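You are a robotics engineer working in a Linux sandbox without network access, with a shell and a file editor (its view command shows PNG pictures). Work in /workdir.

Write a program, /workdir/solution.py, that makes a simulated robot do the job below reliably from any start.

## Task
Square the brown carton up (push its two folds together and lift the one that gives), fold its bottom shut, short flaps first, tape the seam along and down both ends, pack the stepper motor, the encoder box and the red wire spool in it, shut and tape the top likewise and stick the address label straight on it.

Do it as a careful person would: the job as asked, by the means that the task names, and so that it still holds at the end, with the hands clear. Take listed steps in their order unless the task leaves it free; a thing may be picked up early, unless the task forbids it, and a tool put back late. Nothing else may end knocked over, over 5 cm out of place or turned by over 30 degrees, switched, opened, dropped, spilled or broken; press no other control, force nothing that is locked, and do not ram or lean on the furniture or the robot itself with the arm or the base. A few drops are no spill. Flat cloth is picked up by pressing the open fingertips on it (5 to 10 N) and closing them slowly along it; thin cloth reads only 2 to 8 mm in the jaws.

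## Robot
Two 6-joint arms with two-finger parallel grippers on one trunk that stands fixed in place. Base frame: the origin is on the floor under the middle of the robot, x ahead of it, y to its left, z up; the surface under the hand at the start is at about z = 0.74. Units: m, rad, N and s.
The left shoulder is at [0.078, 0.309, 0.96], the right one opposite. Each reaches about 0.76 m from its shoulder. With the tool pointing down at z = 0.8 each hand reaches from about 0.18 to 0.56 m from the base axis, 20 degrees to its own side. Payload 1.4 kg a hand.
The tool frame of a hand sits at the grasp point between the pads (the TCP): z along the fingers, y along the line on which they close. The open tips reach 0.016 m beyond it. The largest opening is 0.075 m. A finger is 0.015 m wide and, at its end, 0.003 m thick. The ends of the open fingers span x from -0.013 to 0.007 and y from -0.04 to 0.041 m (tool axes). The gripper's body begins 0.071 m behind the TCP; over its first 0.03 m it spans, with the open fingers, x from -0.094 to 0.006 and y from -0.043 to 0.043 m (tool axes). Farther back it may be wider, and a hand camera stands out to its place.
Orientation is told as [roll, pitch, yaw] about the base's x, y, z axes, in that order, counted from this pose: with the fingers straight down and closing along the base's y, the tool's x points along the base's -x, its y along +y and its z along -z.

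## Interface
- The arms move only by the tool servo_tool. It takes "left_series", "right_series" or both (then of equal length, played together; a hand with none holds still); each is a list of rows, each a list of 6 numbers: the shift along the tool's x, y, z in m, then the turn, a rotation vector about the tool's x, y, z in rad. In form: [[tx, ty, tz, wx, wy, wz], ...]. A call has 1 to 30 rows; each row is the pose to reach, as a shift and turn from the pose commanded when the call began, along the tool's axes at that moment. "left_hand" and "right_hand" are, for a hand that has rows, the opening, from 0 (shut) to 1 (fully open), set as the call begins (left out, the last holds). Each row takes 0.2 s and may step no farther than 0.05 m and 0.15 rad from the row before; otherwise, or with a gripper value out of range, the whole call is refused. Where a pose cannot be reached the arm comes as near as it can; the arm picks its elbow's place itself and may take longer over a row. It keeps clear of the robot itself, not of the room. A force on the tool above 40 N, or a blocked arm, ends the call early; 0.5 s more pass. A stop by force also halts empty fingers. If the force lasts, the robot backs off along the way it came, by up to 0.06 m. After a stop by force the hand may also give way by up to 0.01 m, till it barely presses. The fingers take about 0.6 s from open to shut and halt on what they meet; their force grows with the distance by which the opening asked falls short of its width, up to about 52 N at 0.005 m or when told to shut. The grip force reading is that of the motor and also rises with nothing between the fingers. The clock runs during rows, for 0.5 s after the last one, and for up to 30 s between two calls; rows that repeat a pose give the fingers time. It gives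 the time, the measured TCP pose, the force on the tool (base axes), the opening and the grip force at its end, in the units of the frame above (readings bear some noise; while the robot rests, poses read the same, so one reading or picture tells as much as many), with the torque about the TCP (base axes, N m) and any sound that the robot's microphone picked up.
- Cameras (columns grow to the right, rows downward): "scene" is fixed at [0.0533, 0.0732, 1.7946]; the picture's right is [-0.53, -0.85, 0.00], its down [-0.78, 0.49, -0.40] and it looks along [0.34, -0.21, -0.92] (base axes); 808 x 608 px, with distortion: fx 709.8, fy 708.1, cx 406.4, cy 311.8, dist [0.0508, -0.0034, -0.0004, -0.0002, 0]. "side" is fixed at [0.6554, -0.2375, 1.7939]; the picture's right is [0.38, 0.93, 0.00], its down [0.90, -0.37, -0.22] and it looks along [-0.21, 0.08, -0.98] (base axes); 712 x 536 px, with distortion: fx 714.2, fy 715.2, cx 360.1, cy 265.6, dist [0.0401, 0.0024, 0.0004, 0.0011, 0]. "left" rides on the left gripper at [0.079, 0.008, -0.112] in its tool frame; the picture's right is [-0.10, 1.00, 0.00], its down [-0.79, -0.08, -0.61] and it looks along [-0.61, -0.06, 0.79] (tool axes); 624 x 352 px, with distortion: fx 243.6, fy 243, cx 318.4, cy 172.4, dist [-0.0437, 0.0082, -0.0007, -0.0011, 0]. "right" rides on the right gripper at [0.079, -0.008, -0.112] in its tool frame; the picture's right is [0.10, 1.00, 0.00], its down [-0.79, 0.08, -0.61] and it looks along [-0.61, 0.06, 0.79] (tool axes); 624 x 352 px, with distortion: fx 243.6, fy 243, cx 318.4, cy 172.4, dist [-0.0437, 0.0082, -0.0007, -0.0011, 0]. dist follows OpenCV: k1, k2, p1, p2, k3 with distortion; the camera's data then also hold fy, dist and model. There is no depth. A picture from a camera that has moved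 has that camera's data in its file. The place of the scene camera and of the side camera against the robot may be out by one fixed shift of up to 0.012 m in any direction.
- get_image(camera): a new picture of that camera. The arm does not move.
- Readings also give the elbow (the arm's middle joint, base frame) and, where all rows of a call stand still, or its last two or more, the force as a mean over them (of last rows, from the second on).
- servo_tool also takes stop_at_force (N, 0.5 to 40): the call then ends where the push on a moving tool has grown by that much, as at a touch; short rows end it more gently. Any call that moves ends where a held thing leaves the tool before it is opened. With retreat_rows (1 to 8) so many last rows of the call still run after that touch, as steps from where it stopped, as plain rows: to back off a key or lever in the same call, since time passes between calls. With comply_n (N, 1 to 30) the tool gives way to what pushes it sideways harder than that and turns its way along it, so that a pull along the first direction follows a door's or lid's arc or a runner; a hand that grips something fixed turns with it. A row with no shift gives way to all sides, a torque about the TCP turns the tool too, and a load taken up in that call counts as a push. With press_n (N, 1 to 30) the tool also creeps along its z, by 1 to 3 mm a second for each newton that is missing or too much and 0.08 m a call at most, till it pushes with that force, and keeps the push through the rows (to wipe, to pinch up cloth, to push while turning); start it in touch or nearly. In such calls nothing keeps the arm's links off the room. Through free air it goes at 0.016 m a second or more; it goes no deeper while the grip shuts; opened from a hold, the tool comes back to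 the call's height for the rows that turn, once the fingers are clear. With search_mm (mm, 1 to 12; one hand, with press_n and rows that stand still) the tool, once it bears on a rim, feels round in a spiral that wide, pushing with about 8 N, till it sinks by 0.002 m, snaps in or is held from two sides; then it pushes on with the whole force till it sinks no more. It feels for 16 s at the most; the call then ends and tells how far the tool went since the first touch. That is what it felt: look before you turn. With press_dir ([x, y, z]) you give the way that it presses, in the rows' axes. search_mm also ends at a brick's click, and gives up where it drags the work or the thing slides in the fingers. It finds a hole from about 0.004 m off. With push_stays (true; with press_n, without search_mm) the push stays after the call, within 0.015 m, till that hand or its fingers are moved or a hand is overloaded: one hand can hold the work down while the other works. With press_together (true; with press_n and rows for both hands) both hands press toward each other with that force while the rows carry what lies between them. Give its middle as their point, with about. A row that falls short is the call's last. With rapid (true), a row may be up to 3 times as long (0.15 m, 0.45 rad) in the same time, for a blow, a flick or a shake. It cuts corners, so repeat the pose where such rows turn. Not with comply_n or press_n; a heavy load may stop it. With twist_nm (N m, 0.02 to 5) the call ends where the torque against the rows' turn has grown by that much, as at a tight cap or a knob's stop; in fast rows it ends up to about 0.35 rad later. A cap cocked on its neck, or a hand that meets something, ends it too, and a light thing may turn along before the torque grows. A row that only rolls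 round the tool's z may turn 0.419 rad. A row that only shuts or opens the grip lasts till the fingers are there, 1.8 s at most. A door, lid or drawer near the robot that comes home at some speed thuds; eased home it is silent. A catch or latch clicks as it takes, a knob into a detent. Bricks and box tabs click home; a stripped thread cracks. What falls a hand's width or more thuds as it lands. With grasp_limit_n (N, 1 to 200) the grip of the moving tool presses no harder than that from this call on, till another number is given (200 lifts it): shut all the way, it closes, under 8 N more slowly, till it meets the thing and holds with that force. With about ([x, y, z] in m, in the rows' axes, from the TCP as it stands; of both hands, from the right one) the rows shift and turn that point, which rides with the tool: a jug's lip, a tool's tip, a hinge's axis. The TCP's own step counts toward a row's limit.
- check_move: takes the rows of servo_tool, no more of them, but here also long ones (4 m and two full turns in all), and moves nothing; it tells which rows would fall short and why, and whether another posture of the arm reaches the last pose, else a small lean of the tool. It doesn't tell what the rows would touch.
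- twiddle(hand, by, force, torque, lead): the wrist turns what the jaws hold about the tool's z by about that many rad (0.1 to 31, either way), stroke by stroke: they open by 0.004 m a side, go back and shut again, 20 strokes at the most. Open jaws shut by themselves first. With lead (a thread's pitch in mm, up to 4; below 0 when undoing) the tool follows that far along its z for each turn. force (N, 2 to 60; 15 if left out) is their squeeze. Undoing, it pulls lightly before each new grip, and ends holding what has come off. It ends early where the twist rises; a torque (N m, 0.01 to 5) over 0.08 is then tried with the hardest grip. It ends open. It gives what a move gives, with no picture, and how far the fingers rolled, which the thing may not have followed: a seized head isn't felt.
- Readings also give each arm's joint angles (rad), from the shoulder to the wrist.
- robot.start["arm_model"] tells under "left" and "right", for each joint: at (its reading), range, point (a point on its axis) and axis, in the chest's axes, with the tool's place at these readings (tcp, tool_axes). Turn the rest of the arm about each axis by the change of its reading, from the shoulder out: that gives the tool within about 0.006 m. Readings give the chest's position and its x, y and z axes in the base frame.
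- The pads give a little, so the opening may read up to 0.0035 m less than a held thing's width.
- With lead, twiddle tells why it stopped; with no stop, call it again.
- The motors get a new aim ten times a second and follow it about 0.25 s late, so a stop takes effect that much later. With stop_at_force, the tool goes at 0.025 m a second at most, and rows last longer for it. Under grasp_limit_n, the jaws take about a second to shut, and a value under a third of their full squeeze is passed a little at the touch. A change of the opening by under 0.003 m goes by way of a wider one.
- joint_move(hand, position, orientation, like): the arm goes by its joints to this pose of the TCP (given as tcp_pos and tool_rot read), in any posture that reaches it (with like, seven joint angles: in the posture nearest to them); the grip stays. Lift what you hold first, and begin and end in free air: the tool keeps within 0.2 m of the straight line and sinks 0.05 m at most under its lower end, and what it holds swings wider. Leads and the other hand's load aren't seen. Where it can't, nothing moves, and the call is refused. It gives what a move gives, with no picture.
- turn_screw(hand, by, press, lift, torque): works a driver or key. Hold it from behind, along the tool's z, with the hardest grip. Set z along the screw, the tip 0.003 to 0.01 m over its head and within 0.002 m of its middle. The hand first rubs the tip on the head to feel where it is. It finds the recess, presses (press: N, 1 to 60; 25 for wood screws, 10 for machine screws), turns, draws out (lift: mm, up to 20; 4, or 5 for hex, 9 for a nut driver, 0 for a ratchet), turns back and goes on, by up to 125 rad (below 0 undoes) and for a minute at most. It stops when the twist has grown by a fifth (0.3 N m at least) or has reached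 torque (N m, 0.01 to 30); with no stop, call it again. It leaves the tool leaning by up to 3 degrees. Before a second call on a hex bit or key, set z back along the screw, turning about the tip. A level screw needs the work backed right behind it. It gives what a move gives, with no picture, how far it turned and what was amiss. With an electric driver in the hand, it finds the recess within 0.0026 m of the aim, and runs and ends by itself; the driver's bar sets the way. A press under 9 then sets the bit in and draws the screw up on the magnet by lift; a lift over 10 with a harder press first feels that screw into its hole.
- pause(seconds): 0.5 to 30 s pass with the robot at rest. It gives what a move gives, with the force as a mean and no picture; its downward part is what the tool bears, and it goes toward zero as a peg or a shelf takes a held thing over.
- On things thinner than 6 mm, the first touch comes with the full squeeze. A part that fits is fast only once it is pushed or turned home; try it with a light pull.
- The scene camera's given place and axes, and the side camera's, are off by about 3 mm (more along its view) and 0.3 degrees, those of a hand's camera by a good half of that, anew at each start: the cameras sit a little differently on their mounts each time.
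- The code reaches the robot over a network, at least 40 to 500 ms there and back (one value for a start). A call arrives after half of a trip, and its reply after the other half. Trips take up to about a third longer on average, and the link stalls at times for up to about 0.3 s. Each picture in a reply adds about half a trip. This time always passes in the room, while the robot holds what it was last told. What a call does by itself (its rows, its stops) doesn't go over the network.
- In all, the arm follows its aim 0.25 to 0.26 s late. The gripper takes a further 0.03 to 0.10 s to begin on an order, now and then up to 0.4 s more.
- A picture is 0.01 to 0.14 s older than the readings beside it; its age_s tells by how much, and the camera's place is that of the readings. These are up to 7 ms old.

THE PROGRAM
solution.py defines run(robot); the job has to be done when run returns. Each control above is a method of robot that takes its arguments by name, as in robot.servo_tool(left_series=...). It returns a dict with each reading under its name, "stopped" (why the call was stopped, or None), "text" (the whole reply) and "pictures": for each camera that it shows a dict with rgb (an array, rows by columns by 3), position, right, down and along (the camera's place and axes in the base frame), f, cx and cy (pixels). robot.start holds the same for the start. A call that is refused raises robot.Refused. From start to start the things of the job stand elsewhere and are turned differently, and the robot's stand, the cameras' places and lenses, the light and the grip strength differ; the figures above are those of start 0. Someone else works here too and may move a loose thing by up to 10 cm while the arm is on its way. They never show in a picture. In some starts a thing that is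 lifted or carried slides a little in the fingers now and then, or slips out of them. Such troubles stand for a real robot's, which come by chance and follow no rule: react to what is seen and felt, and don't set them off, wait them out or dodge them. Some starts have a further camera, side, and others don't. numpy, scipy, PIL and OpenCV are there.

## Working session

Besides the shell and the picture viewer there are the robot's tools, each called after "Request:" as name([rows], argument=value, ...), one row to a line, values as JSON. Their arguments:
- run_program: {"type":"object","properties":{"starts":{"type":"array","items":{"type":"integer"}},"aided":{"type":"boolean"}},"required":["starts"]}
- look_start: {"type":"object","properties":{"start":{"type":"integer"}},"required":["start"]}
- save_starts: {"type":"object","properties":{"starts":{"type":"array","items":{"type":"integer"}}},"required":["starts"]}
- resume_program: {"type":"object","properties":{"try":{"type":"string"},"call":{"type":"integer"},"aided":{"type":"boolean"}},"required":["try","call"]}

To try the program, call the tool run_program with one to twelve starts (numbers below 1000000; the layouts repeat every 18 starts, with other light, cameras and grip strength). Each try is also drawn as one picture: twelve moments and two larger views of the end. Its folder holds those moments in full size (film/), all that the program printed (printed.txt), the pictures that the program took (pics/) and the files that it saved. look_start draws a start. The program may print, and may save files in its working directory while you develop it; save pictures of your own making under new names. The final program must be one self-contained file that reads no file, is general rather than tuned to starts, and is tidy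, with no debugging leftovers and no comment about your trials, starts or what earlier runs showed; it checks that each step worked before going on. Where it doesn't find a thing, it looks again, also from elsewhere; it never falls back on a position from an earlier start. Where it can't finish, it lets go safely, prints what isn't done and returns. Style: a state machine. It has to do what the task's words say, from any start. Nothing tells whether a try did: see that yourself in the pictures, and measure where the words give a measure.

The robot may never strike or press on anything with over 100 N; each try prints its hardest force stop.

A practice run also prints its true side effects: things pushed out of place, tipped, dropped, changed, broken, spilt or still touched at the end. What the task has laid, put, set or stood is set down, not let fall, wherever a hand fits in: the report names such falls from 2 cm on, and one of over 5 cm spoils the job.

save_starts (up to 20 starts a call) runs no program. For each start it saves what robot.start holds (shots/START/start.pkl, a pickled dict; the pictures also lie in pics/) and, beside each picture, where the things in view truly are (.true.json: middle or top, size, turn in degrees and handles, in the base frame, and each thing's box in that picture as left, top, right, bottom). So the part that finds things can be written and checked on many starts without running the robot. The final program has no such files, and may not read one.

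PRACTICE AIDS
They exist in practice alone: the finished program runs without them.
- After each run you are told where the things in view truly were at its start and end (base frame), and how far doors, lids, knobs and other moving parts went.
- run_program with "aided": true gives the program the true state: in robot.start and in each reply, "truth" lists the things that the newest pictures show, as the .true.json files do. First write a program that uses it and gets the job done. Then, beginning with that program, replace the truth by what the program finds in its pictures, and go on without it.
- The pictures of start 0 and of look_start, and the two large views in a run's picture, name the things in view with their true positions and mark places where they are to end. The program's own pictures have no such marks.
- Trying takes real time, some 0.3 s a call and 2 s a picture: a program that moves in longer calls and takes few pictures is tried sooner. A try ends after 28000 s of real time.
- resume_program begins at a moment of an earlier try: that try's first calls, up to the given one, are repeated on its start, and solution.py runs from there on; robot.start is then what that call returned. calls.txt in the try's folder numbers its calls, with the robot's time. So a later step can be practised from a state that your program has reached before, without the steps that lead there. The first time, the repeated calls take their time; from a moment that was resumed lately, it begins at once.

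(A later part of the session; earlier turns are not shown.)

Request:
run_program(starts=[0,8,3], aided=true)

```text
start 0: the program ran to its end; ended at 285 s after 137 calls; force stops 0; side effects: none; picture: runs/037_start0/film.png
truly, at the start (base frame, m): brown carton middle [0.403, -0.182, 0.742], turned -102.0 degrees; stepper motor middle [0.262, 0.188, 0.77], turned -16.0 degrees; brown carton inside top [0.364, -0.174, 0.823], turned -102.0 degrees; encoder box middle [0.319, 0.038, 0.762], turned -28.0 degrees; red wire spool middle [0.429, 0.018, 0.759], turned 152.0 degrees; address label middle [0.541, 0.103, 0.815], turned -97.0 degrees; brown carton left bottom flap middle [0.328, -0.135, 0.748], turned to 0.0 degrees (shut 90.0, open 0.0); brown carton front bottom flap middle [0.318, -0.164, 0.742], turned to 0.0 degrees (shut 90.0, open 0.0); brown carton left wall middle [0.409, -0.152, 0.748], turned to 2.0 degrees (shut 90.0, open 0.0); brown carton back bottom flap middle [0.286, -0.321, 0.751], turned to 0.0 degrees (shut 90.0, open 0.0); brown carton back wall middle [0.371, -0.338, 0.751], turned to 178.0 degrees (shut 90.0, open 0.0); brown carton left top flap middle [0.49, -0.169, 0.748], turned to 0.0 degrees (shut 90.0, open 0.0); brown carton front top flap middle [0.488, -0.199, 0.742], turned to 0.0 degrees (shut 90.0, open 0.0); brown carton back top flap middle [0.455, -0.356, 0.751], turned to 0.0 degrees (shut 90.0, open 0.0); label feeder middle [0.576, 0.099, 0.777], turned -97.0 degrees; carton leaflet middle [0.723, -0.229, 0.873], turned -79.0 degrees
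truly, at the end (base frame, m): brown carton middle [0.386, -0.156, 0.742], turned -90.0 degrees; stepper motor middle [0.262, 0.188, 0.77], turned -16.0 degrees; brown carton inside top [0.346, -0.156, 0.823], turned -90.0 degrees; encoder box middle [0.434, 0.128, 0.762], turned -130.0 degrees; red wire spool middle [0.345, 0.135, 0.759], turned -148.0 degrees; address label middle [0.541, 0.103, 0.815], turned -97.0 degrees; brown carton back bottom flap middle [0.298, -0.305, 0.802], turned to 0.0 degrees (shut 90.0, open 0.0); brown carton right bottom flap middle [0.302, -0.341, 0.77], turned to -0.0 degrees (shut 90.0, open 0.0); brown carton back wall middle [0.385, -0.306, 0.802], turned to 159.3 degrees (shut 90.0, open 0.0); brown carton left bottom flap middle [0.304, -0.12, 0.774], turned to 0.0 degrees (shut 90.0, open 0.0); brown carton front bottom flap middle [0.299, -0.156, 0.742], turned to 0.1 degrees (shut 90.0, open 0.0); brown carton left wall middle [0.386, -0.12, 0.774], turned to 20.7 degrees (shut 90.0, open 0.0); brown carton back top flap middle [0.471, -0.306, 0.802], turned to -0.0 degrees (shut 90.0, open 0.0); brown carton left top flap middle [0.468, -0.121, 0.774], turned to -0.0 degrees (shut 90.0, open 0.0); brown carton front top flap middle [0.472, -0.157, 0.742], turned to 0.1 degrees (shut 90.0, open 0.0); red tape gun middle [0.444, -0.561, 0.769], turned 10.0 degrees
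truly, parts that move: brown carton left bottom flap turns from 90 (shut) to 0 (open) degrees: 0 at the start, 0 to 0 on the way, 0 at the end; brown carton front bottom flap turns from 90 (shut) to 0 (open) degrees: 0 at the start, 0 to 0.1 on the way, 0.1 at the end; brown carton left wall turns from 90 (shut) to 0 (open) degrees: 2 at the start, 2 to 82.1 on the way, 20.7 at the end; brown carton back bottom flap turns from 90 (shut) to 0 (open) degrees: 0 at the start, 0 to 0 on the way, 0 at the end; brown carton back wall turns from 90 (shut) to 0 (open) degrees: 178 at the start, 97.9 to 178 on the way, 159.3 at the end; brown carton left top flap turns from 90 (shut) to 0 (open) degrees: 0 at the start, 0 to 0 on the way, -0 at the end; brown carton front top flap turns from 90 (shut) to 0 (open) degrees: 0 at the start, 0 to 0.1 on the way, 0.1 at the end; brown carton back top flap turns from 90 (shut) to 0 (open) degrees: 0 at the start, 0 to 0 on the way, -0 at the end
FAILED

start 8: the program ran to its end; ended at 155 s after 79 calls; force stops 0; side effects: none; picture: runs/037_start8/film.png
truly, at the start (base frame, m): brown carton middle [0.511, -0.137, 0.742], turned -70.0 degrees; stepper motor middle [0.525, 0.07, 0.77], turned 166.0 degrees; brown carton inside top [0.474, -0.15, 0.823], turned -70.0 degrees; encoder box middle [0.482, 0.178, 0.762], turned -6.0 degrees; red wire spool middle [0.599, 0.172, 0.759], turned -170.0 degrees; address label middle [0.703, 0.131, 0.815], turned -113.0 degrees; brown carton left bottom flap middle [0.424, -0.136, 0.748], turned to 0.0 degrees (shut 90.0, open 0.0); brown carton front bottom flap middle [0.43, -0.166, 0.742], turned to 0.0 degrees (shut 90.0, open 0.0); brown carton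 left wall middle [0.501, -0.108, 0.748], turned to 2.0 degrees (shut 90.0, open 0.0); brown carton back bottom flap middle [0.484, -0.316, 0.751], turned to 0.0 degrees (shut 90.0, open 0.0); brown carton left top flap middle [0.579, -0.08, 0.748], turned to 0.0 degrees (shut 90.0, open 0.0); brown carton right bottom flap middle [0.498, -0.343, 0.745], turned to -0.0 degrees (shut 90.0, open 0.0); brown carton front top flap middle [0.593, -0.107, 0.742], turned to 0.0 degrees (shut 90.0, open 0.0); brown carton back wall middle [0.566, -0.287, 0.751], turned to 178.0 degrees (shut 90.0, open 0.0); brown carton right wall middle [0.576, -0.316, 0.745], turned to 2.0 degrees (shut 90.0, open 0.0); brown carton back top flap middle [0.647, -0.258, 0.751], turned to 0.0 degrees (shut 90.0, open 0.0)
truly, at the end (base frame, m): brown carton middle [0.504, -0.028, 0.742], turned -91.0 degrees; stepper motor middle [0.534, 0.102, 0.77], turned 179.0 degrees; brown carton inside top [0.465, -0.027, 0.823], turned -91.0 degrees; encoder box middle [0.482, 0.178, 0.762], turned -6.0 degrees; red wire spool middle [0.599, 0.172, 0.759], turned -170.0 degrees; address label middle [0.703, 0.131, 0.815], turned -113.0 degrees; brown carton right bottom flap middle [0.418, -0.216, 0.744], turned to -0.1 degrees (shut 90.0, open 0.0); brown carton back bottom flap middle [0.415, -0.186, 0.751], turned to 0.1 degrees (shut 90.0, open 0.0); brown carton left bottom flap middle [0.422, 0.004, 0.748], turned to 0.0 degrees (shut 90.0, open 0.0); brown carton front bottom flap middle [0.418, -0.026, 0.742], turned to 0.1 degrees (shut 90.0, open 0.0); brown carton right wall middle [0.5, -0.218, 0.745], turned to 2.0 degrees (shut 90.0, open 0.0); brown carton left wall middle [0.505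, 0.002, 0.748], turned to 2.0 degrees (shut 90.0, open 0.0); brown carton back wall middle [0.501, -0.188, 0.751], turned to 178.0 degrees (shut 90.0, open 0.0); brown carton left top flap middle [0.587, 0.0, 0.748], turned to 0.0 degrees (shut 90.0, open 0.0); brown carton front top flap middle [0.591, -0.03, 0.742], turned to 0.0 degrees (shut 90.0, open 0.0); brown carton right top flap middle [0.583, -0.22, 0.744], turned to -0.1 degrees (shut 90.0, open 0.0)
truly, parts that move: brown carton left bottom flap turns from 90 (shut) to 0 (open) degrees: 0 at the start, 0 to 0 on the way, 0 at the end; brown carton front bottom flap turns from 90 (shut) to 0 (open) degrees: 0 at the start, 0 to 0.1 on the way, 0.1 at the end; brown carton left wall turns from 90 (shut) to 0 (open) degrees: 2 at the start, 2 to 2 on the way, 2 at the end; brown carton back bottom flap turns from 90 (shut) to 0 (open) degrees: 0 at the start, 0 to 0.1 on the way, 0.1 at the end; brown carton left top flap turns from 90 (shut) to 0 (open) degrees: 0 at the start, 0 to 0 on the way, 0 at the end; brown carton right bottom flap turns from 90 (shut) to 0 (open) degrees: -0 at the start, -0.1 to -0 on the way, -0.1 at the end; brown carton front top flap turns from 90 (shut) to 0 (open) degrees: 0 at the start, 0 to 0 on the way, 0 at the end; brown carton back wall turns from 90 (shut) to 0 (open) degrees: 178 at the start, 178 to 178 on the way, 178 at the end
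FAILED

start 3: the program ran to its end; ended at 238 s after 118 calls; force stops 0; side effects: none; picture: runs/037_start3/film.png
truly, at the start (base frame, m): brown carton middle [0.387, -0.095, 0.742], turned -64.0 degrees; stepper motor middle [0.44, 0.177, 0.77], turned -176.0 degrees; brown carton inside top [0.351, -0.113, 0.823], turned -64.0 degrees; encoder box middle [0.278, 0.196, 0.762], turned -15.0 degrees; red wire spool middle [0.344, 0.103, 0.759], turned -45.0 degrees; address label middle [0.588, 0.142, 0.815], turned -115.0 degrees; brown carton left bottom flap middle [0.299, -0.105, 0.748], turned to 0.0 degrees (shut 90.0, open 0.0); brown carton front bottom flap middle [0.309, -0.133, 0.742], turned to 0.0 degrees (shut 90.0, open 0.0); brown carton left wall middle [0.373, -0.068, 0.748], turned to 2.0 degrees (shut 90.0, open 0.0); brown carton left top flap middle [0.447, -0.032, 0.748], turned to 0.0 degrees (shut 90.0, open 0.0); brown carton back bottom flap middle [0.38, -0.277, 0.751], turned to 0.0 degrees (shut 90.0, open 0.0); brown carton front top flap middle [0.464, -0.057, 0.742], turned to 0.0 degrees (shut 90.0, open 0.0); brown carton back wall middle [0.458, -0.238, 0.751], turned to 178.0 degrees (shut 90.0, open 0.0); brown carton right bottom flap middle [0.397, -0.302, 0.745], turned to -0.0 degrees (shut 90.0, open 0.0); brown carton right wall middle [0.471, -0.266, 0.745], turned to 2.0 degrees (shut 90.0, open 0.0); brown carton back top flap middle [0.535, -0.2, 0.751], turned to 0.0 degrees (shut 90.0, open 0.0)
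truly, at the end (base frame, m): brown carton middle [0.422, -0.093, 0.742], turned -87.0 degrees; stepper motor middle [0.44, 0.177, 0.77], turned -176.0 degrees; brown carton inside top [0.382, -0.096, 0.823], turned -87.0 degrees; encoder box middle [0.278, 0.196, 0.762], turned -15.0 degrees; red wire spool middle [0.288, 0.058, 0.759], turned 22.0 degrees; address label middle [0.588, 0.142, 0.815], turned -115.0 degrees; brown carton back bottom flap middle [0.343, -0.247, 0.802], turned to 0.0 degrees (shut 90.0, open 0.0); brown carton right bottom flap middle [0.349, -0.283, 0.77], turned to 0.0 degrees (shut 90.0, open 0.0); brown carton back wall middle [0.429, -0.243, 0.802], turned to 159.4 degrees (shut 90.0, open 0.0); brown carton left bottom flap middle [0.337, -0.062, 0.774], turned to 0.0 degrees (shut 90.0, open 0.0); brown carton right wall middle [0.431, -0.279, 0.77], turned to 20.6 degrees (shut 90.0, open 0.0); brown carton front bottom flap middle [0.335, -0.098, 0.742], turned to 0.1 degrees (shut 90.0, open 0.0); brown carton left wall middle [0.42, -0.058, 0.774], turned to 20.6 degrees (shut 90.0, open 0.0); brown carton back top flap middle [0.515, -0.239, 0.802], turned to 0.0 degrees (shut 90.0, open 0.0); brown carton right top flap middle [0.513, -0.275, 0.77], turned to -0.0 degrees (shut 90.0, open 0.0); brown carton left top flap middle [0.502, -0.054, 0.774], turned to 0.0 degrees (shut 90.0, open 0.0)
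truly, parts that move: brown carton left bottom flap turns from 90 (shut) to 0 (open) degrees: 0 at the start, 0 to 0 on the way, 0 at the end; brown carton front bottom flap turns from 90 (shut) to 0 (open) degrees: 0 at the start, 0 to 0.1 on the way, 0.1 at the end; brown carton left wall turns from 90 (shut) to 0 (open) degrees: 2 at the start, 2 to 82.9 on the way, 20.6 at the end; brown carton left top flap turns from 90 (shut) to 0 (open) degrees: 0 at the start, 0 to 0 on the way, 0 at the end; brown carton back bottom flap turns from 90 (shut) to 0 (open) degrees: 0 at the start, 0 to 0 on the way, 0 at the end; brown carton front top flap turns from 90 (shut) to 0 (open) degrees: 0 at the start, 0 to 0.1 on the way, 0.1 at the end; brown carton back wall turns from 90 (shut) to 0 (open) degrees: 178 at the start, 97.1 to 178 on the way, 159.4 at the end; brown carton right bottom flap turns from 90 (shut) to 0 (open) degrees: -0 at the start, -0 to -0 on the way, 0 at the end
FAILED
```

```bash
cd /workdir && for s in 0 8 3; do echo "--- $s"; cut -c1-200 runs/037_start$s/log.txt; done
```

```text
--- 0
== #0 t=0 survey
fla:-7,4,0 tap:-7,5,-1 lab:-9,4,0 enc:-7,6,1 red:-8,4,0 ste:-7,3,1
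== #20 t=37 make_room
#22 fit red wire spool share 1.00 err -5,4,0 
#22 take left red wire spool (0 0 110) 0.700 |l 409,2,838 lag 0,2,-5 F -6,7,-1 |C403,-182,742 y-102 t0 
#26 gripped 0.051 -1,1,-2 |l 423,23,750 lag 1,1,-2 F 2,-2,1 |C403,-182,742 y-102 t0 
#31 put 0.051 0,1,-1 |l 335,141,750 lag 0,2,-5 F 1,0,3 |C403,-182,742 y-102 t0 
== #33 t=71 make_room
#35 fit encoder box share 0.99 err -10,3,0 
#35 take left encoder box (0 0 27) 0.700 |l 331,31,838 lag 0,1,-2 F -2,3,-1 |C403,-182,742 y-102 t0 
#39 gripped 0.048 -1,0,2 |l 308,42,761 lag 2,0,-1 F 0,0,0 |C403,-182,742 y-102 t0 
#44 put 0.048 1,0,-1 |l 426,135,759 lag 1,1,-3 F -1,1,2 |C403,-182,742 y-102 t0 
== #46 t=91 make_room
== #46 t=91 align
#50 fit flat carton share 0.73 err -7,4,0 
#50 left (-75 19 0) 1.000 |l 394,-179,889 lag 0,0,-2 F -1,0,0 |r 312,-313,920 lag 0,3,0 F -7,3,-3 |C403,-182,742 y-102 t0 
#50 right (75 19 0) 1.000 |l 394,-179,889 lag 0,0,-2 F -1,0,0 |r 312,-313,920 lag 0,3,0 F -7,3,-3 |C403,-182,742 y-102 t0 
#53 pressed |l 382,-148,748 lag -5,10,-27 F 4,-6,7 |r 363,-355,753 lag -4,0,-13 F -3,1,8 |C403,-182,742 y-102 t0 
#54 dragged -10,13,0 5,13,0 |l 367,-141,749 lag -15,23,-25 F 6,-11,4 |r 372,-349,752 lag 0,13,-13 F -6,-2,12 |C393,-175,742 y-96 t0 
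#55 dragged 2,6,0 -4,5,0 |l 355,-134,749 lag -13,28,-25 F 5,-10,4 |r 380,-341,753 lag -3,18,-13 F -2,-4,9 |C385,-167,742 y-90 t0 
#55 dragged 2,6,0 -4,5,0 |l 355,-134,749 lag -13,28,-25 F 5,-10,4 |r 380,-341,753 lag -3,18,-13 F -2,-4,9 |C385,-167,742 y-90 t0 
== #56 t=109 align
#60 fit flat carton share 0.84 err -8,-2,0 
== #60 t=113 raise_fold
#60 best (-90 35 -89) 1.000 |l 325,-155,911 lag 0,0,4 F 1,1,0 |r 374,-308,886 lag 2,0,4 F 1,1,0 |C385,-167,742 y-91 t0 
#60 best (0 0 0) 0.762 |l 325,-155,911 lag 0,0,4 F 1,1,0 |r 374,-308,886 lag 2,0,4 F 1,1,0 |C385,-167,742 y-91 t0 
#64 down |l 377,-43,738 lag 0,2,-11 F -1,2,5 |r 374,-458,737 lag -1,1,-8 F -1,1,5 |C385,-167,742 y-91 t0 
#67 touch -2,-1,0 1,27,0 |l 377,-43,739 lag 0,2,-11 F 0,2,4 |r 374,-429,739 lag -2,24,0 F 5,-6,-4 |C385,-160,742 y-90 t0 
#68 push 0.380 |l 376,-46,739 lag 0,-27,7 F 6,5,0 |r 371,-426,738 lag -12,47,0 F 1,-10,0 |C385,-159,742 y-90 t0 
#69 push 10 10 0.379 |l 376,-46,739 lag 0,-27,7 F 0,9,5 |r 371,-424,766 lag -11,47,3 F -4,-6,0 |C385,-159,750 y-91 t4 
#70 push 12 15 0.375 |l 376,-47,740 lag 1,-47,23 F 2,12,5 |r 371,-421,773 lag -17,69,4 F -4,-12,1 |C385,-159,752 y-91 t5 
#71 push 14 20 0.367 |l 376,-49,741 lag -1,-64,39 F -3,19,3 |r 371,-413,782 lag -23,87,6 F -2,-18,5 |C385,-159,742 y-91 t0 
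#72 push 25 14 0.365 |l 377,-47,740 lag 0,-43,19 F 0,11,4 |r 369,-405,810 lag -11,59,1 F -5,-13,4 |C384,-159,742 y-91 t0 
#73 push 40 10 0.352 |l 376,-46,739 lag 0,-27,7 F -1,8,4 |r 370,-382,843 lag -5,38,-3 F -1,-7,2 |C384,-160,742 y-91 t0 
#74 raised |l 376,-43,737 lag -6,14,-19 F 0,0,1 |r 374,-299,876 lag 1,2,0 F -3,-1,0 |C385,-161,744 y-91 t0 
#75 free |l 378,-24,785 lag 1,1,3 F 6,-2,-3 |r 376,-423,869 lag -2,0,0 F 3,0,1 |C386,-160,742 y-91 t0 
== #75 t=142 square_up
#79 fit carton share 0.79 err -7,1,0 [-63   0   0   0   0]C386,-160,742 y-91 t0 rw:25 
#79 best (-90 50 -89) 0.894 |l 330,-81,942 lag -1,0,6 F 0,0,-1 |r 289,-332,950 lag 0,1,1 F 2,-1,1 |C386,-160,742 y-91 t0 rw:25 
#84 astride |l 377,-35,739 lag 2,1,-8 F -3,2,3 |r 373,-245,884 lag -1,2,2 F -2,2,0 |C386,-156,742 y-90 t0 rw:20 
#87 alone |l 378,94,903 lag 4,0,5 F -2,-1,-3 |r 369,-242,870 lag 0,0,2 F 1,-1,0 |C386,-156,742 y-90 t0 rw:20 
#88 over |l 378,94,903 lag 4,1,5 F 0,0,-1 |r 360,-136,810 lag 3,2,1 F -1,-1,0 |C386,-156,742 y-90 t0 rw:20 
#89 free |l 378,94,903 lag 4,1,5 F 0,0,-2 |r 361,-297,935 lag 1,0,3 F 0,2,-1 |C386,-156,742 y-90 t0 rw:20 
== #89 t=168 square_up
#93 fit carton share 0.43 err -3,46,0 [-22   1   0   0   0]C386,-156,742 y-90 t0 
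#93 fit carton share 0.59 err -5,21,1 [-43   1   0   0   0]C386,-156,742 y-90 t0 
#93 best (-89 50 -89) 0.716 |l 330,-12,976 lag 1,0,0 F -2,2,-1 |r 292,-260,978 lag 0,0,1 F 6,0,2 |C386,-156,742 y-90 t0 
#98 astride |l 375,-31,739 lag 3,2,-11 F -3,2,5 |r 374,-239,884 lag 1,-1,2 F -1,-1,-1 |C386,-156,742 y-90 t0 
#101 alone |l 377,98,904 lag 3,1,4 F 1,-2,-2 |r 371,-238,870 lag 1,1,2 F 2,0,0 |C386,-156,742 y-90 t0 
#102 over |l 378,98,904 lag 3,1,4 F 0,-1,-2 |r 364,-131,811 lag 0,1,-1 F -1,-1,0 |C386,-156,742 y-90 t0 
#103 free |l 377,98,904 lag 3,1,4 F 0,-1,-1 |r 364,-294,934 lag 2,0,4 F 2,0,-1 |C386,-156,742 y-90 t0 
== #103 t=202 square_up
#107 fit carton share 0.43 err -3,46,0 [-22   1   0   0   0]C386,-156,742 y-90 t0 
#107 fit carton share 0.43 err -3,45,0 [-22   1   0   0   0]C386,-156,742 y-90 t0 
#111 fit carton share 0.29 err 21,65,1 [-9  1  0  0  0]C386,-156,742 y-90 t0 
#111 fit carton share 0.48 err 13,28,1 [-38   1   0   0   0]C386,-156,742 y-90 t0 
#115 fit carton share 0.45 err -7,39,0 [-25   1   0   0   0]C386,-156,742 y-90 t0 
#115 fit carton share 0.50 err -7,28,0 [-33   1   0   0   0]C386,-156,742 y-90 t0 
#115 best (-90 50 -89) 0.849 |l 227,-41,993 lag 2,-1,1 F 1,-1,1 |r 234,-278,977 lag 1,1,0 F 2,1,1 |C386,-156,742 y-90 t0 
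#120 astride |l 378,-35,739 lag 2,0,-8 F -3,2,4 |r 373,-244,886 lag -1,1,1 F 2,-2,0 |C386,-156,742 y-90 t0 
#123 alone |l 380,93,907 lag 0,2,2 F 8,0,0 |r 370,-242,872 lag 0,1,1 F 1,-1,-1 |C386,-156,742 y-90 t0 
#124 over |l 381,93,907 lag 0,2,2 F 2,0,0 |r 361,-134,810 lag 1,1,0 F -1,-1,1 |C386,-156,742 y-90 t0 
#125 free |l 381,93,907 lag 0,2,1 F 2,0,0 |r 362,-297,936 lag 0,0,2 F 1,0,-2 |C386,-156,742 y-90 t0 
== #125 t=262 square_up
CAP
#129 fit carton share 0.26 err 4,82,2 [ -2  -1  -1  -1 -14]C386,-156,742 y-90 t0 
#129 fit carton share 0.29 err -63,84,2 [ -1   0   0   0 -15]C386,-156,742 y-90 t0 
#133 fit carton share 0.26 err 31,79,0 [  0   3  -1  -1 -14]C386,-156,742 y-90 t0 
#133 fit carton share 0.28 err -53,72,0 [-2  0  0  0 -8]C386,-156,742 y-90 t0 
#137 fit carton share 0.41 err -5,73,0 [ 1  3 -1 -2  3]C386,-156,742 y-90 t0 
#137 fit carton share 0.41 err -5,73,0 [ 1  3 -1 -2  3]C386,-156,742 y-90 t0 
  File "solution.py", line 1583, in harness
    try: main(job)
  File "solution.py", line 1613, in main
    j.examine()
  File "solution.py", line 1080, in examine
    raise Trouble('the carton is not to be made out')
<run_path>.Trouble: the carton is not to be made out

== #137 t=285 end
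real 449 s, sim 285
--- 8
== #0 t=0 survey
fla:4,-1,0 tap:6,-1,0 lab:1,1,0 enc:0,1,1 red:2,0,0 ste:4,-1,2
== #20 t=38 make_room
#22 fit stepper motor share 0.62 err -4,-4,-1 
#22 take left stepper motor (-104 7 0) 0.700 |l 475,18,827 lag 2,-1,-1 F -5,9,2 |C511,-137,742 y-70 t0 rw:2 
#26 gripped 0.042 0,-1,1 |l 521,62,755 lag 0,0,1 F 4,-2,0 |C511,-137,742 y-70 t0 
#27 STOPPED stopped in row 3 (left hand): the held thing left the tool; the commanded pose is now the measured one
#28 STOPPED stopped in row 1 (left hand): the held thing left the tool; the commanded pose is now the measured one
#32 put 0.000 1,-2,-2 |l 563,222,753 lag -1,4,-5 F 1,0,1 |C511,-137,742 y-70 t0 
== #34 t=76 make_room
== #34 t=76 align
#38 fit flat carton share 0.76 err 3,1,1 
#38 left (-75 40 0) 1.000 |l 490,-152,884 lag 2,0,4 F 0,1,0 |r 466,-260,916 lag 1,0,-3 F -1,0,0 |C511,-137,742 y-70 t0 rw:2 
#38 right (90 19 0) 1.000 |l 490,-152,884 lag 2,0,4 F 0,1,0 |r 466,-260,916 lag 1,0,-3 F -1,0,0 |C511,-137,742 y-70 t0 rw:2 
#41 pressed |l 515,-105,750 lag -15,14,-42 F 0,0,10 |r 551,-310,757 lag -5,-1,-30 F 2,1,9 |C511,-137,742 y-70 t0 rw:2 
#42 dragged -7,12,0 -41,10,0 |l 515,-98,750 lag -22,26,-40 F 2,-2,6 |r 515,-300,756 lag -45,8,-22 F 5,-2,4 |C507,-132,742 y-75 t0 rw:2 
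#43 dragged -4,2,0 -18,0,0 |l 512,-88,751 lag -26,28,-40 F 4,-4,5 |r 492,-290,756 lag -43,7,-22 F 6,-2,5 |C501,-122,742 y-81 t0 rw:2 
#44 dragged -1,0,0 -3,-4,0 |l 510,-86,751 lag -28,29,-40 F 3,-4,6 |r 477,-287,755 lag -46,4,-21 F 7,-1,5 |C496,-120,742 y-84 t0 rw:2 
== #45 t=98 align
#49 fit flat carton share 0.80 err 2,-5,1 
#49 left (-59 29 0) 1.000 |l 473,-117,886 lag 1,1,4 F 2,-2,0 |r 481,-271,917 lag -1,0,0 F 9,2,2 |C496,-120,742 y-84 t0 rw:2 
#49 right (90 19 0) 1.000 |l 473,-117,886 lag 1,1,4 F 2,-2,0 |r 481,-271,917 lag -1,0,0 F 9,2,2 |C496,-120,742 y-84 t0 rw:2 
#52 pressed |l 489,-97,749 lag -10,13,-35 F 1,-2,9 |r 505,-304,754 lag -5,-2,-22 F -9,0,7 |C496,-120,742 y-84 t0 rw:2 
#53 dragged 2,11,0 -19,11,0 |l 490,-96,750 lag -8,23,-35 F 3,-5,8 |r 505,-303,754 lag -24,9,-21 F 6,-3,7 |C496,-120,742 y-84 t0 rw:2 
#54 dragged -9,3,0 -7,3,0 |l 502,-88,751 lag -17,27,-36 F 6,-7,4 |r 493,-295,753 lag -31,13,-20 F 7,-3,6 |C505,-113,742 y-89 t0 rw:2 
#55 dragged -7,1,0 -3,0,0 |l 500,-86,751 lag -24,28,-36 F 7,-6,3 |r 490,-291,753 lag -35,12,-20 F 10,-4,4 |C504,-110,742 y-90 t0 rw:2 
== #57 t=116 align
#61 fit flat carton share 0.83 err 1,-5,0 
== #61 t=120 raise_fold
#61 best (-89 35 -89) 1.000 |l 448,-110,910 lag 1,0,4 F 0,0,-1 |r 501,-275,914 lag 1,0,5 F 9,0,2 |C504,-110,742 y-90 t0 rw:2 
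#61 best (0 0 0) 1.000 |l 448,-110,910 lag 1,0,4 F 0,0,-1 |r 501,-275,914 lag 1,0,5 F 9,0,2 |C504,-110,742 y-90 t0 rw:2 
#65 down |l 508,4,756 lag -5,7,-25 F -4,2,6 |r 511,-402,741 lag -1,-2,-14 F -15,4,5 |C504,-110,742 y-90 t0 rw:2 
#68 touch 5,-8,-1 -6,48,-2 |l 508,4,756 lag -5,7,-24 F -3,1,5 |r 502,-354,740 lag 3,3,3 F -2,0,0 |C507,-80,742 y-91 t0 rw:2 
#69 push 0.270 |l 491,-31,755 lag 0,-1,0 F 11,-4,-3 |r 502,-301,744 lag -1,8,0 F -1,0,0 |C505,-31,742 y-90 t0 rw:2 
#70 push 10 10 0.264 |l 490,-31,754 lag 0,-2,1 F 0,0,1 |r 501,-294,771 lag 1,3,4 F 0,0,-1 |C504,-29,742 y-91 t0 rw:2 
#71 push 12 15 0.206 |l 487,-56,771 lag -1,0,-2 F 11,-4,-3 |r 497,-261,783 lag 1,1,1 F 7,-1,-1 |C504,-29,742 y-91 t0 rw:2 
#72 push 14 20 0.156 |l 478,-77,780 lag 1,-2,3 F -6,1,0 |r 491,-232,791 lag 1,2,4 F -12,0,0 |C504,-29,742 y-91 t0 rw:2 
#73 push 25 14 0.202 |l 485,-56,768 lag 1,4,-2 F 13,-4,-3 |r 498,-253,814 lag 1,-2,4 F 13,0,0 |C504,-29,742 y-91 t0 rw:2 
#74 push 40 10 0.237 |l 490,-35,757 lag 1,2,-2 F 0,-1,0 |r 502,-256,843 lag 0,0,3 F 4,0,0 |C504,-29,742 y-91 t0 rw:2 
#75 raised |l 497,-1,747 lag -3,17,-16 F 3,-2,1 |r 459,-226,866 lag -3,-3,-2 F 4,0,-1 |C504,-28,742 y-91 t0 rw:2 
#76 free |l 504,22,804 lag -1,2,2 F 3,-3,0 |r 555,-351,863 lag 8,-1,6 F 6,0,-1 |C504,-28,742 y-91 t0 rw:2 
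== #76 t=150 square_up
#79 STOPPED stopped in row 6 (right hand): the arm was blocked; the commanded pose is now the measured one
  File "solution.py", line 326, in swing
    self.play(paths, **options)
  File "solution.py", line 278, in play
    done = passed[self.send({s: poses[1:31] for s, poses in rows.items()}, grips or {}, options) - 1]
  File "solution.py", line 302, in send
    raise Trouble('a move ended early: %s' % (stopped or 'out of reach'))
<run_path>.Trouble: a move ended early: stopped in row 6 (right hand): the arm was blocked; the commanded pose is now the measured one

== #79 t=155 end
real 240 s, sim 155
--- 3
== #0 t=0 survey
fla:-2,0,0 tap:1,0,2 lab:-4,2,0 enc:-1,1,0 red:-2,0,0 ste:-1,2,-2
== #20 t=38 make_room
#22 fit red wire spool share 1.00 err -4,2,0 
#22 take left red wire spool (0 0 93) 0.700 |l 335,80,830 lag 1,0,2 F 3,-3,1 |C387,-95,742 y-64 t0 
#26 gripped 0.051 0,2,-2 |l 340,107,750 lag 0,1,-1 F -1,-1,0 |C387,-95,742 y-64 t0 
#31 put 0.051 1,0,0 |l 281,60,750 lag -1,0,-5 F 0,0,3 |C387,-95,742 y-64 t0 
== #33 t=73 make_room
== #33 t=73 align
#37 fit flat carton share 0.82 err -2,-3,1 
#37 left (-90 19 0) 1.000 |l 359,-104,921 lag 0,0,-3 F -2,1,0 |r 353,-220,919 lag -1,2,0 F -4,0,-2 |C387,-95,742 y-64 t0 rw:2 
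#37 right (90 19 0) 1.000 |l 359,-104,921 lag 0,0,-3 F -2,1,0 |r 353,-220,919 lag -1,2,0 F -4,0,-2 |C387,-95,742 y-64 t0 rw:2 
#40 pressed |l 391,-63,750 lag -6,7,-24 F 0,-1,7 |r 438,-268,755 lag -6,-1,-19 F -2,0,11 |C387,-95,743 y-64 t1 rw:2 
#41 dragged 5,-10,0 -28,-8,0 |l 427,-75,747 lag -2,-3,-25 F -8,10,6 |r 415,-282,757 lag -32,-8,-17 F 5,0,7 |C414,-102,742 y-78 t0 rw:2 
#42 dragged -8,1,0 -13,-1,0 |l 440,-86,747 lag -9,-2,-24 F -8,11,6 |r 400,-289,756 lag -37,-9,-16 F 4,3,7 |C424,-110,742 y-85 t0 rw:2 
#43 dragged -7,4,0 -8,1,0 |l 440,-89,748 lag -16,1,-26 F 12,-7,5 |r 396,-290,756 lag -45,-8,-17 F 7,0,6 |C423,-112,742 y-87 t0 rw:2 
== #45 t=94 align
#49 fit flat carton share 0.78 err 0,1,1 
== #49 t=99 raise_fold
#49 best (-86 35 -89) 1.000 |l 396,-120,888 lag 2,0,4 F 1,-2,-1 |r 399,-282,914 lag 0,0,0 F -4,-1,-2 |rw:2 
#49 best (0 0 -3) 0.844 |l 396,-120,888 lag 2,0,4 F 1,-2,-1 |r 399,-282,914 lag 0,0,0 F -4,-1,-2 |rw:2 
#53 down |l 413,12,739 lag -1,0,-9 F -1,1,5 |r 439,-399,742 lag -2,0,-14 F -2,2,7 |rw:2 
#56 touch 2,-1,0 -4,31,-1 |l 414,13,739 lag -1,0,-10 F -1,1,4 |r 432,-368,743 lag -1,20,2 F 2,-4,-1 |rw:2 
#57 push 0.375 |l 413,10,739 lag -2,-27,6 F -3,10,4 |r 433,-364,744 lag -11,47,0 F 3,-10,-1 |rw:2 
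#58 push 10 10 0.376 |l 413,11,739 lag -1,-27,6 F 0,8,4 |r 431,-363,771 lag -8,48,4 F 9,-11,-2 |rw:2 
#59 push 12 15 0.372 |l 413,10,739 lag 0,-46,20 F -1,14,5 |r 431,-360,779 lag -14,71,4 F 7,-17,-2 |rw:2 
#60 push 14 20 0.364 |l 413,8,741 lag -1,-63,35 F -3,20,4 |r 432,-353,789 lag -21,89,5 F 2,-19,2 |rw:18 
#61 push 25 14 0.362 |l 413,9,739 lag -1,-42,17 F 0,12,4 |r 430,-344,817 lag -10,62,0 F -6,-10,2 |rw:29 
#62 push 40 10 0.351 |l 413,11,739 lag -1,-27,6 F -1,9,4 |r 429,-322,851 lag -5,41,-4 F -3,-8,3 |rw:44 
#63 raised |l 414,14,738 lag -11,11,-19 F 3,0,5 |r 426,-238,884 lag 1,3,-1 F -1,-1,1 |rw:82 
#64 free |l 412,32,786 lag -1,1,2 F 2,-2,-4 |r 433,-364,876 lag 1,2,-1 F -1,2,-1 |rw:26 
== #64 t=126 square_up
#68 fit carton share 0.88 err -4,1,1 [-63   0   0   0   0]C422,-99,742 y-87 t0 rw:26 
#68 best (-86 50 -89) 0.961 |l 344,-40,944 lag -1,0,3 F 1,0,-1 |r 345,-274,954 lag -1,1,1 F -4,-1,-3 |C422,-99,742 y-87 t0 rw:26 
#73 astride |l 406,25,739 lag 2,0,-10 F -3,2,5 |r 415,-184,884 lag 0,1,0 F 8,-1,-1 |C422,-93,742 y-87 t0 rw:20 
#76 alone |l 400,155,905 lag 2,0,4 F -5,-2,-3 |r 411,-183,868 lag 0,1,0 F 1,0,0 |C422,-93,742 y-87 t0 rw:20 
#77 over |l 400,155,905 lag 1,1,3 F 0,0,-1 |r 396,-76,807 lag 2,2,-1 F -1,-1,1 |C422,-93,742 y-87 t0 rw:20 
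#78 free |l 400,155,905 lag 1,1,3 F 0,0,0 |r 409,-237,937 lag 1,-1,2 F 0,1,-2 |C422,-93,742 y-87 t0 rw:20 
== #78 t=152 square_up
#82 fit carton share 0.34 err 3,49,1 [-22   0   0   0  -1]C422,-93,742 y-87 t0 rw:20 
#82 fit carton share 0.53 err -64,19,1 [-42   0   0   0   0]C422,-93,742 y-87 t0 rw:20 
#82 best (-86 50 -89) 0.985 |l 370,49,977 lag 1,0,0 F -2,1,0 |r 339,-201,983 lag 0,1,1 F 0,-1,-1 |C422,-93,742 y-87 t0 rw:20 
#87 astride |l 347,27,739 lag 0,-1,-10 F -1,3,7 |r 356,-182,887 lag 0,0,-1 F 3,-1,0 |C422,-93,742 y-87 t0 rw:20 
#90 alone |l 341,157,906 lag 2,0,4 F -2,-2,-3 |r 352,-181,872 lag 0,2,0 F 1,0,0 |C422,-93,742 y-87 t0 rw:20 
#91 over |l 341,157,906 lag 2,0,4 F -1,-1,-2 |r 339,-76,810 lag 2,2,-1 F -1,-1,0 |C422,-93,742 y-87 t0 rw:20 
#92 free |l 341,157,906 lag 2,0,4 F 0,1,-2 |r 351,-235,936 lag 0,-1,2 F 0,1,-2 |C422,-93,742 y-87 t0 rw:20 
== #92 t=182 square_up
#96 fit carton share 0.22 err -60,56,3 [-13   0   0   0   0]C422,-93,742 y-87 t0 rw:20 
#96 fit carton share 0.64 err -4,22,0 [-42   0   0   0   0]C422,-93,742 y-87 t0 rw:20 
#96 best (-86 50 -89) 0.811 |l 313,53,976 lag 0,-1,0 F -1,0,-1 |r 278,-198,981 lag 1,0,2 F 0,0,-2 |C422,-93,742 y-87 t0 rw:20 
#101 astride |l 409,32,739 lag 2,1,-12 F -3,1,5 |r 416,-178,883 lag 0,0,1 F 5,-3,0 |C422,-93,742 y-87 t0 rw:20 
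#104 alone |l 403,161,905 lag 1,0,4 F 7,-1,-2 |r 412,-177,869 lag 0,1,-1 F 1,0,0 |C422,-93,742 y-87 t0 rw:20 
#105 over |l 404,161,904 lag 0,0,5 F 0,0,-1 |r 399,-70,806 lag 0,1,-1 F -2,-2,1 |C422,-93,742 y-87 t0 rw:20 
#106 free |l 404,161,904 lag 0,0,5 F 0,0,-1 |r 410,-231,935 lag 1,-1,3 F -2,2,-2 |C422,-93,742 y-87 t0 rw:20 
== #106 t=215 square_up
CAP
#110 fit carton share 0.26 err 5,73,0 [-3  3 -7  0  0]C422,-93,742 y-87 t0 rw:20 
#110 fit carton share 0.29 err 8,157,-1 [ -5   1  -2   2 -11]C422,-93,742 y-87 t0 rw:20 
#114 fit carton share 0.28 err 27,81,1 [ 0  1  0 -2 -5]rw:20 
#114 fit carton share 0.28 err 27,81,1 [ 0  1  0 -2 -5]rw:20 
#118 fit carton share 0.38 err -6,76,0 [1 3 0 0 0]C422,-93,742 y-87 t0 rw:20 
#118 fit carton share 0.38 err -3,71,0 [-1  3  0  0  1]C422,-93,742 y-87 t0 rw:20 
  File "solution.py", line 1583, in harness
    try: main(job)
  File "solution.py", line 1613, in main
    j.examine()
  File "solution.py", line 1080, in examine
    raise Trouble('the carton is not to be made out')
<run_path>.Trouble: the carton is not to be made out

== #118 t=238 end
real 374 s, sim 238
```

```bash
cd /workdir && cat exp/l1.py exp/l2.py; cat src/see.py | sed -n 1,248p | grep -n "def \|^class " 
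```

```text
def run(robot): harness(robot, Job, main)
def main(j):
    b = j.bot; true_world(j); L = j.label
    F = on_table(*true_flat(b.robot.truth)); j.things['carton'] = [box(F, .19, .125, .013)]; j.F = F
    Rs = np.array([tilted(heading(-L[:3, 0]) + rad(a), rad(t), rad(r)) for t in (75, 70, 65) for a in (0, -15, 15, -30, 30) for r in (90, -90)])
    P = frame(apply(L, [.046, 0, 0]), Rs); q, m = j.limb('left', .03).rate(P, j.obstacles(but=['feeder'])); T = P[m.argmax()]; print(m.round(1), describe(T))
    j.T = T
    j.travel('left', shifted(T, .05 * L[:3, 0]), .03); j.eyes.shoot('left')
    b.move({'left': T}, .06, rest=1); b.settle({'left': T}); show(b, 'at', ['left'], False); j.eyes.shoot('left'); tp(b, 'label')
    b.grip({'left': 0}, 5); show(b, 'shut', ['left'], False); j.eyes.shoot('left'); tp(b, 'label'); j.mark('pinched')
    b.move({'left': shifted(T, .01 * L[:3, 0] + .02 * EZ)}, .04, rest=1); show(b, 'up', ['left'], False); j.eyes.shoot('left'); tp(b, 'label')
    b.move({'left': shifted(T, .03 * L[:3, 0] + .08 * EZ)}, .06, rest=1); show(b, 'off', ['left'], False); j.eyes.shoot('left'); j.eyes.shoot('scene'); tp(b, 'label')
    j.mark('lifted')
FROM = (31, 12)
def run(robot): harness(robot, Job, main)
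def main(j):
    b = j.bot; F = j.F; top = .7515
    yaw = heading(-F[:3, 0]); R = tilted(yaw, rad(58), rad(90)); p = apply(F, [.04, 0, 0])
    at = lambda z, x=0: frame(p + z * EZ + x * F[:3, 0] + (top - TABLE) * EZ, R)
    print(b.arm['left'].solve(at(.01)))
    j.travel('left', at(.1), speed=.15)
    E = tilted(rad(10), rad(60)); j.travel('right', j.eyes.vantage('right', apply(F, [0, 0, .03]), tilted(rad(35), rad(60)), .2), OPEN); 
    def see(tag): show(b, tag, ['left'], False); j.eyes.shoot('right'); tp(b, 'address')
    see('high')
    for z in (.05, .03, .014):
        b.move({'left': at(z)}, .04, rest=1); see('z %.3f' % z)
    j.mark('laid')
    b.move({'left': at(.03, .02)}, .04, rest=1); see('pull')
    j.mark('pulled')
    b.move({'left': at(.014)}, .04, rest=1); b.grip({'left': .012}); see('opened')
    b.move({'left': at(.014, .04)}, .04, rest=1); see('back')
    b.move({'left': at(.08, .06)}, .06, rest=1); see('up')
7:def edges(*half):
11:def solid(T, *half):
16:def solids(boxes):
20:def drum(T, radius, half):
26:def own_hand(opening):
33:def sample(image, uv):
38:class View:
41:    def __init__(self, camera, picture, angles=None):
53:    def balance(self, cast):
60:    def project(self, points):
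64:    def pull(self, points, normals):
70:    def hull(self, points):
79:    def mask(self, parts):
86:    def hide(self, parts, margin=3):
89:    def hide_balls(self, centres, radii):
94:    def outline(self, parts, spacing=5):
117:    def borders(self, places, likeness, reach):
134:class Eyes:
142:    def __init__(self, bot):
150:    def slot(self, camera):
153:    def shoot(self, camera):
171:    def place(self, view, errors):
179:    def fit(self, views, models, reaches=(24, 16, 10, 6, 4)):
223:    def learn(self, fit):
230:    def balance(self, views, card):
240:    def vantage(self, side, target, Rs, distance):
```

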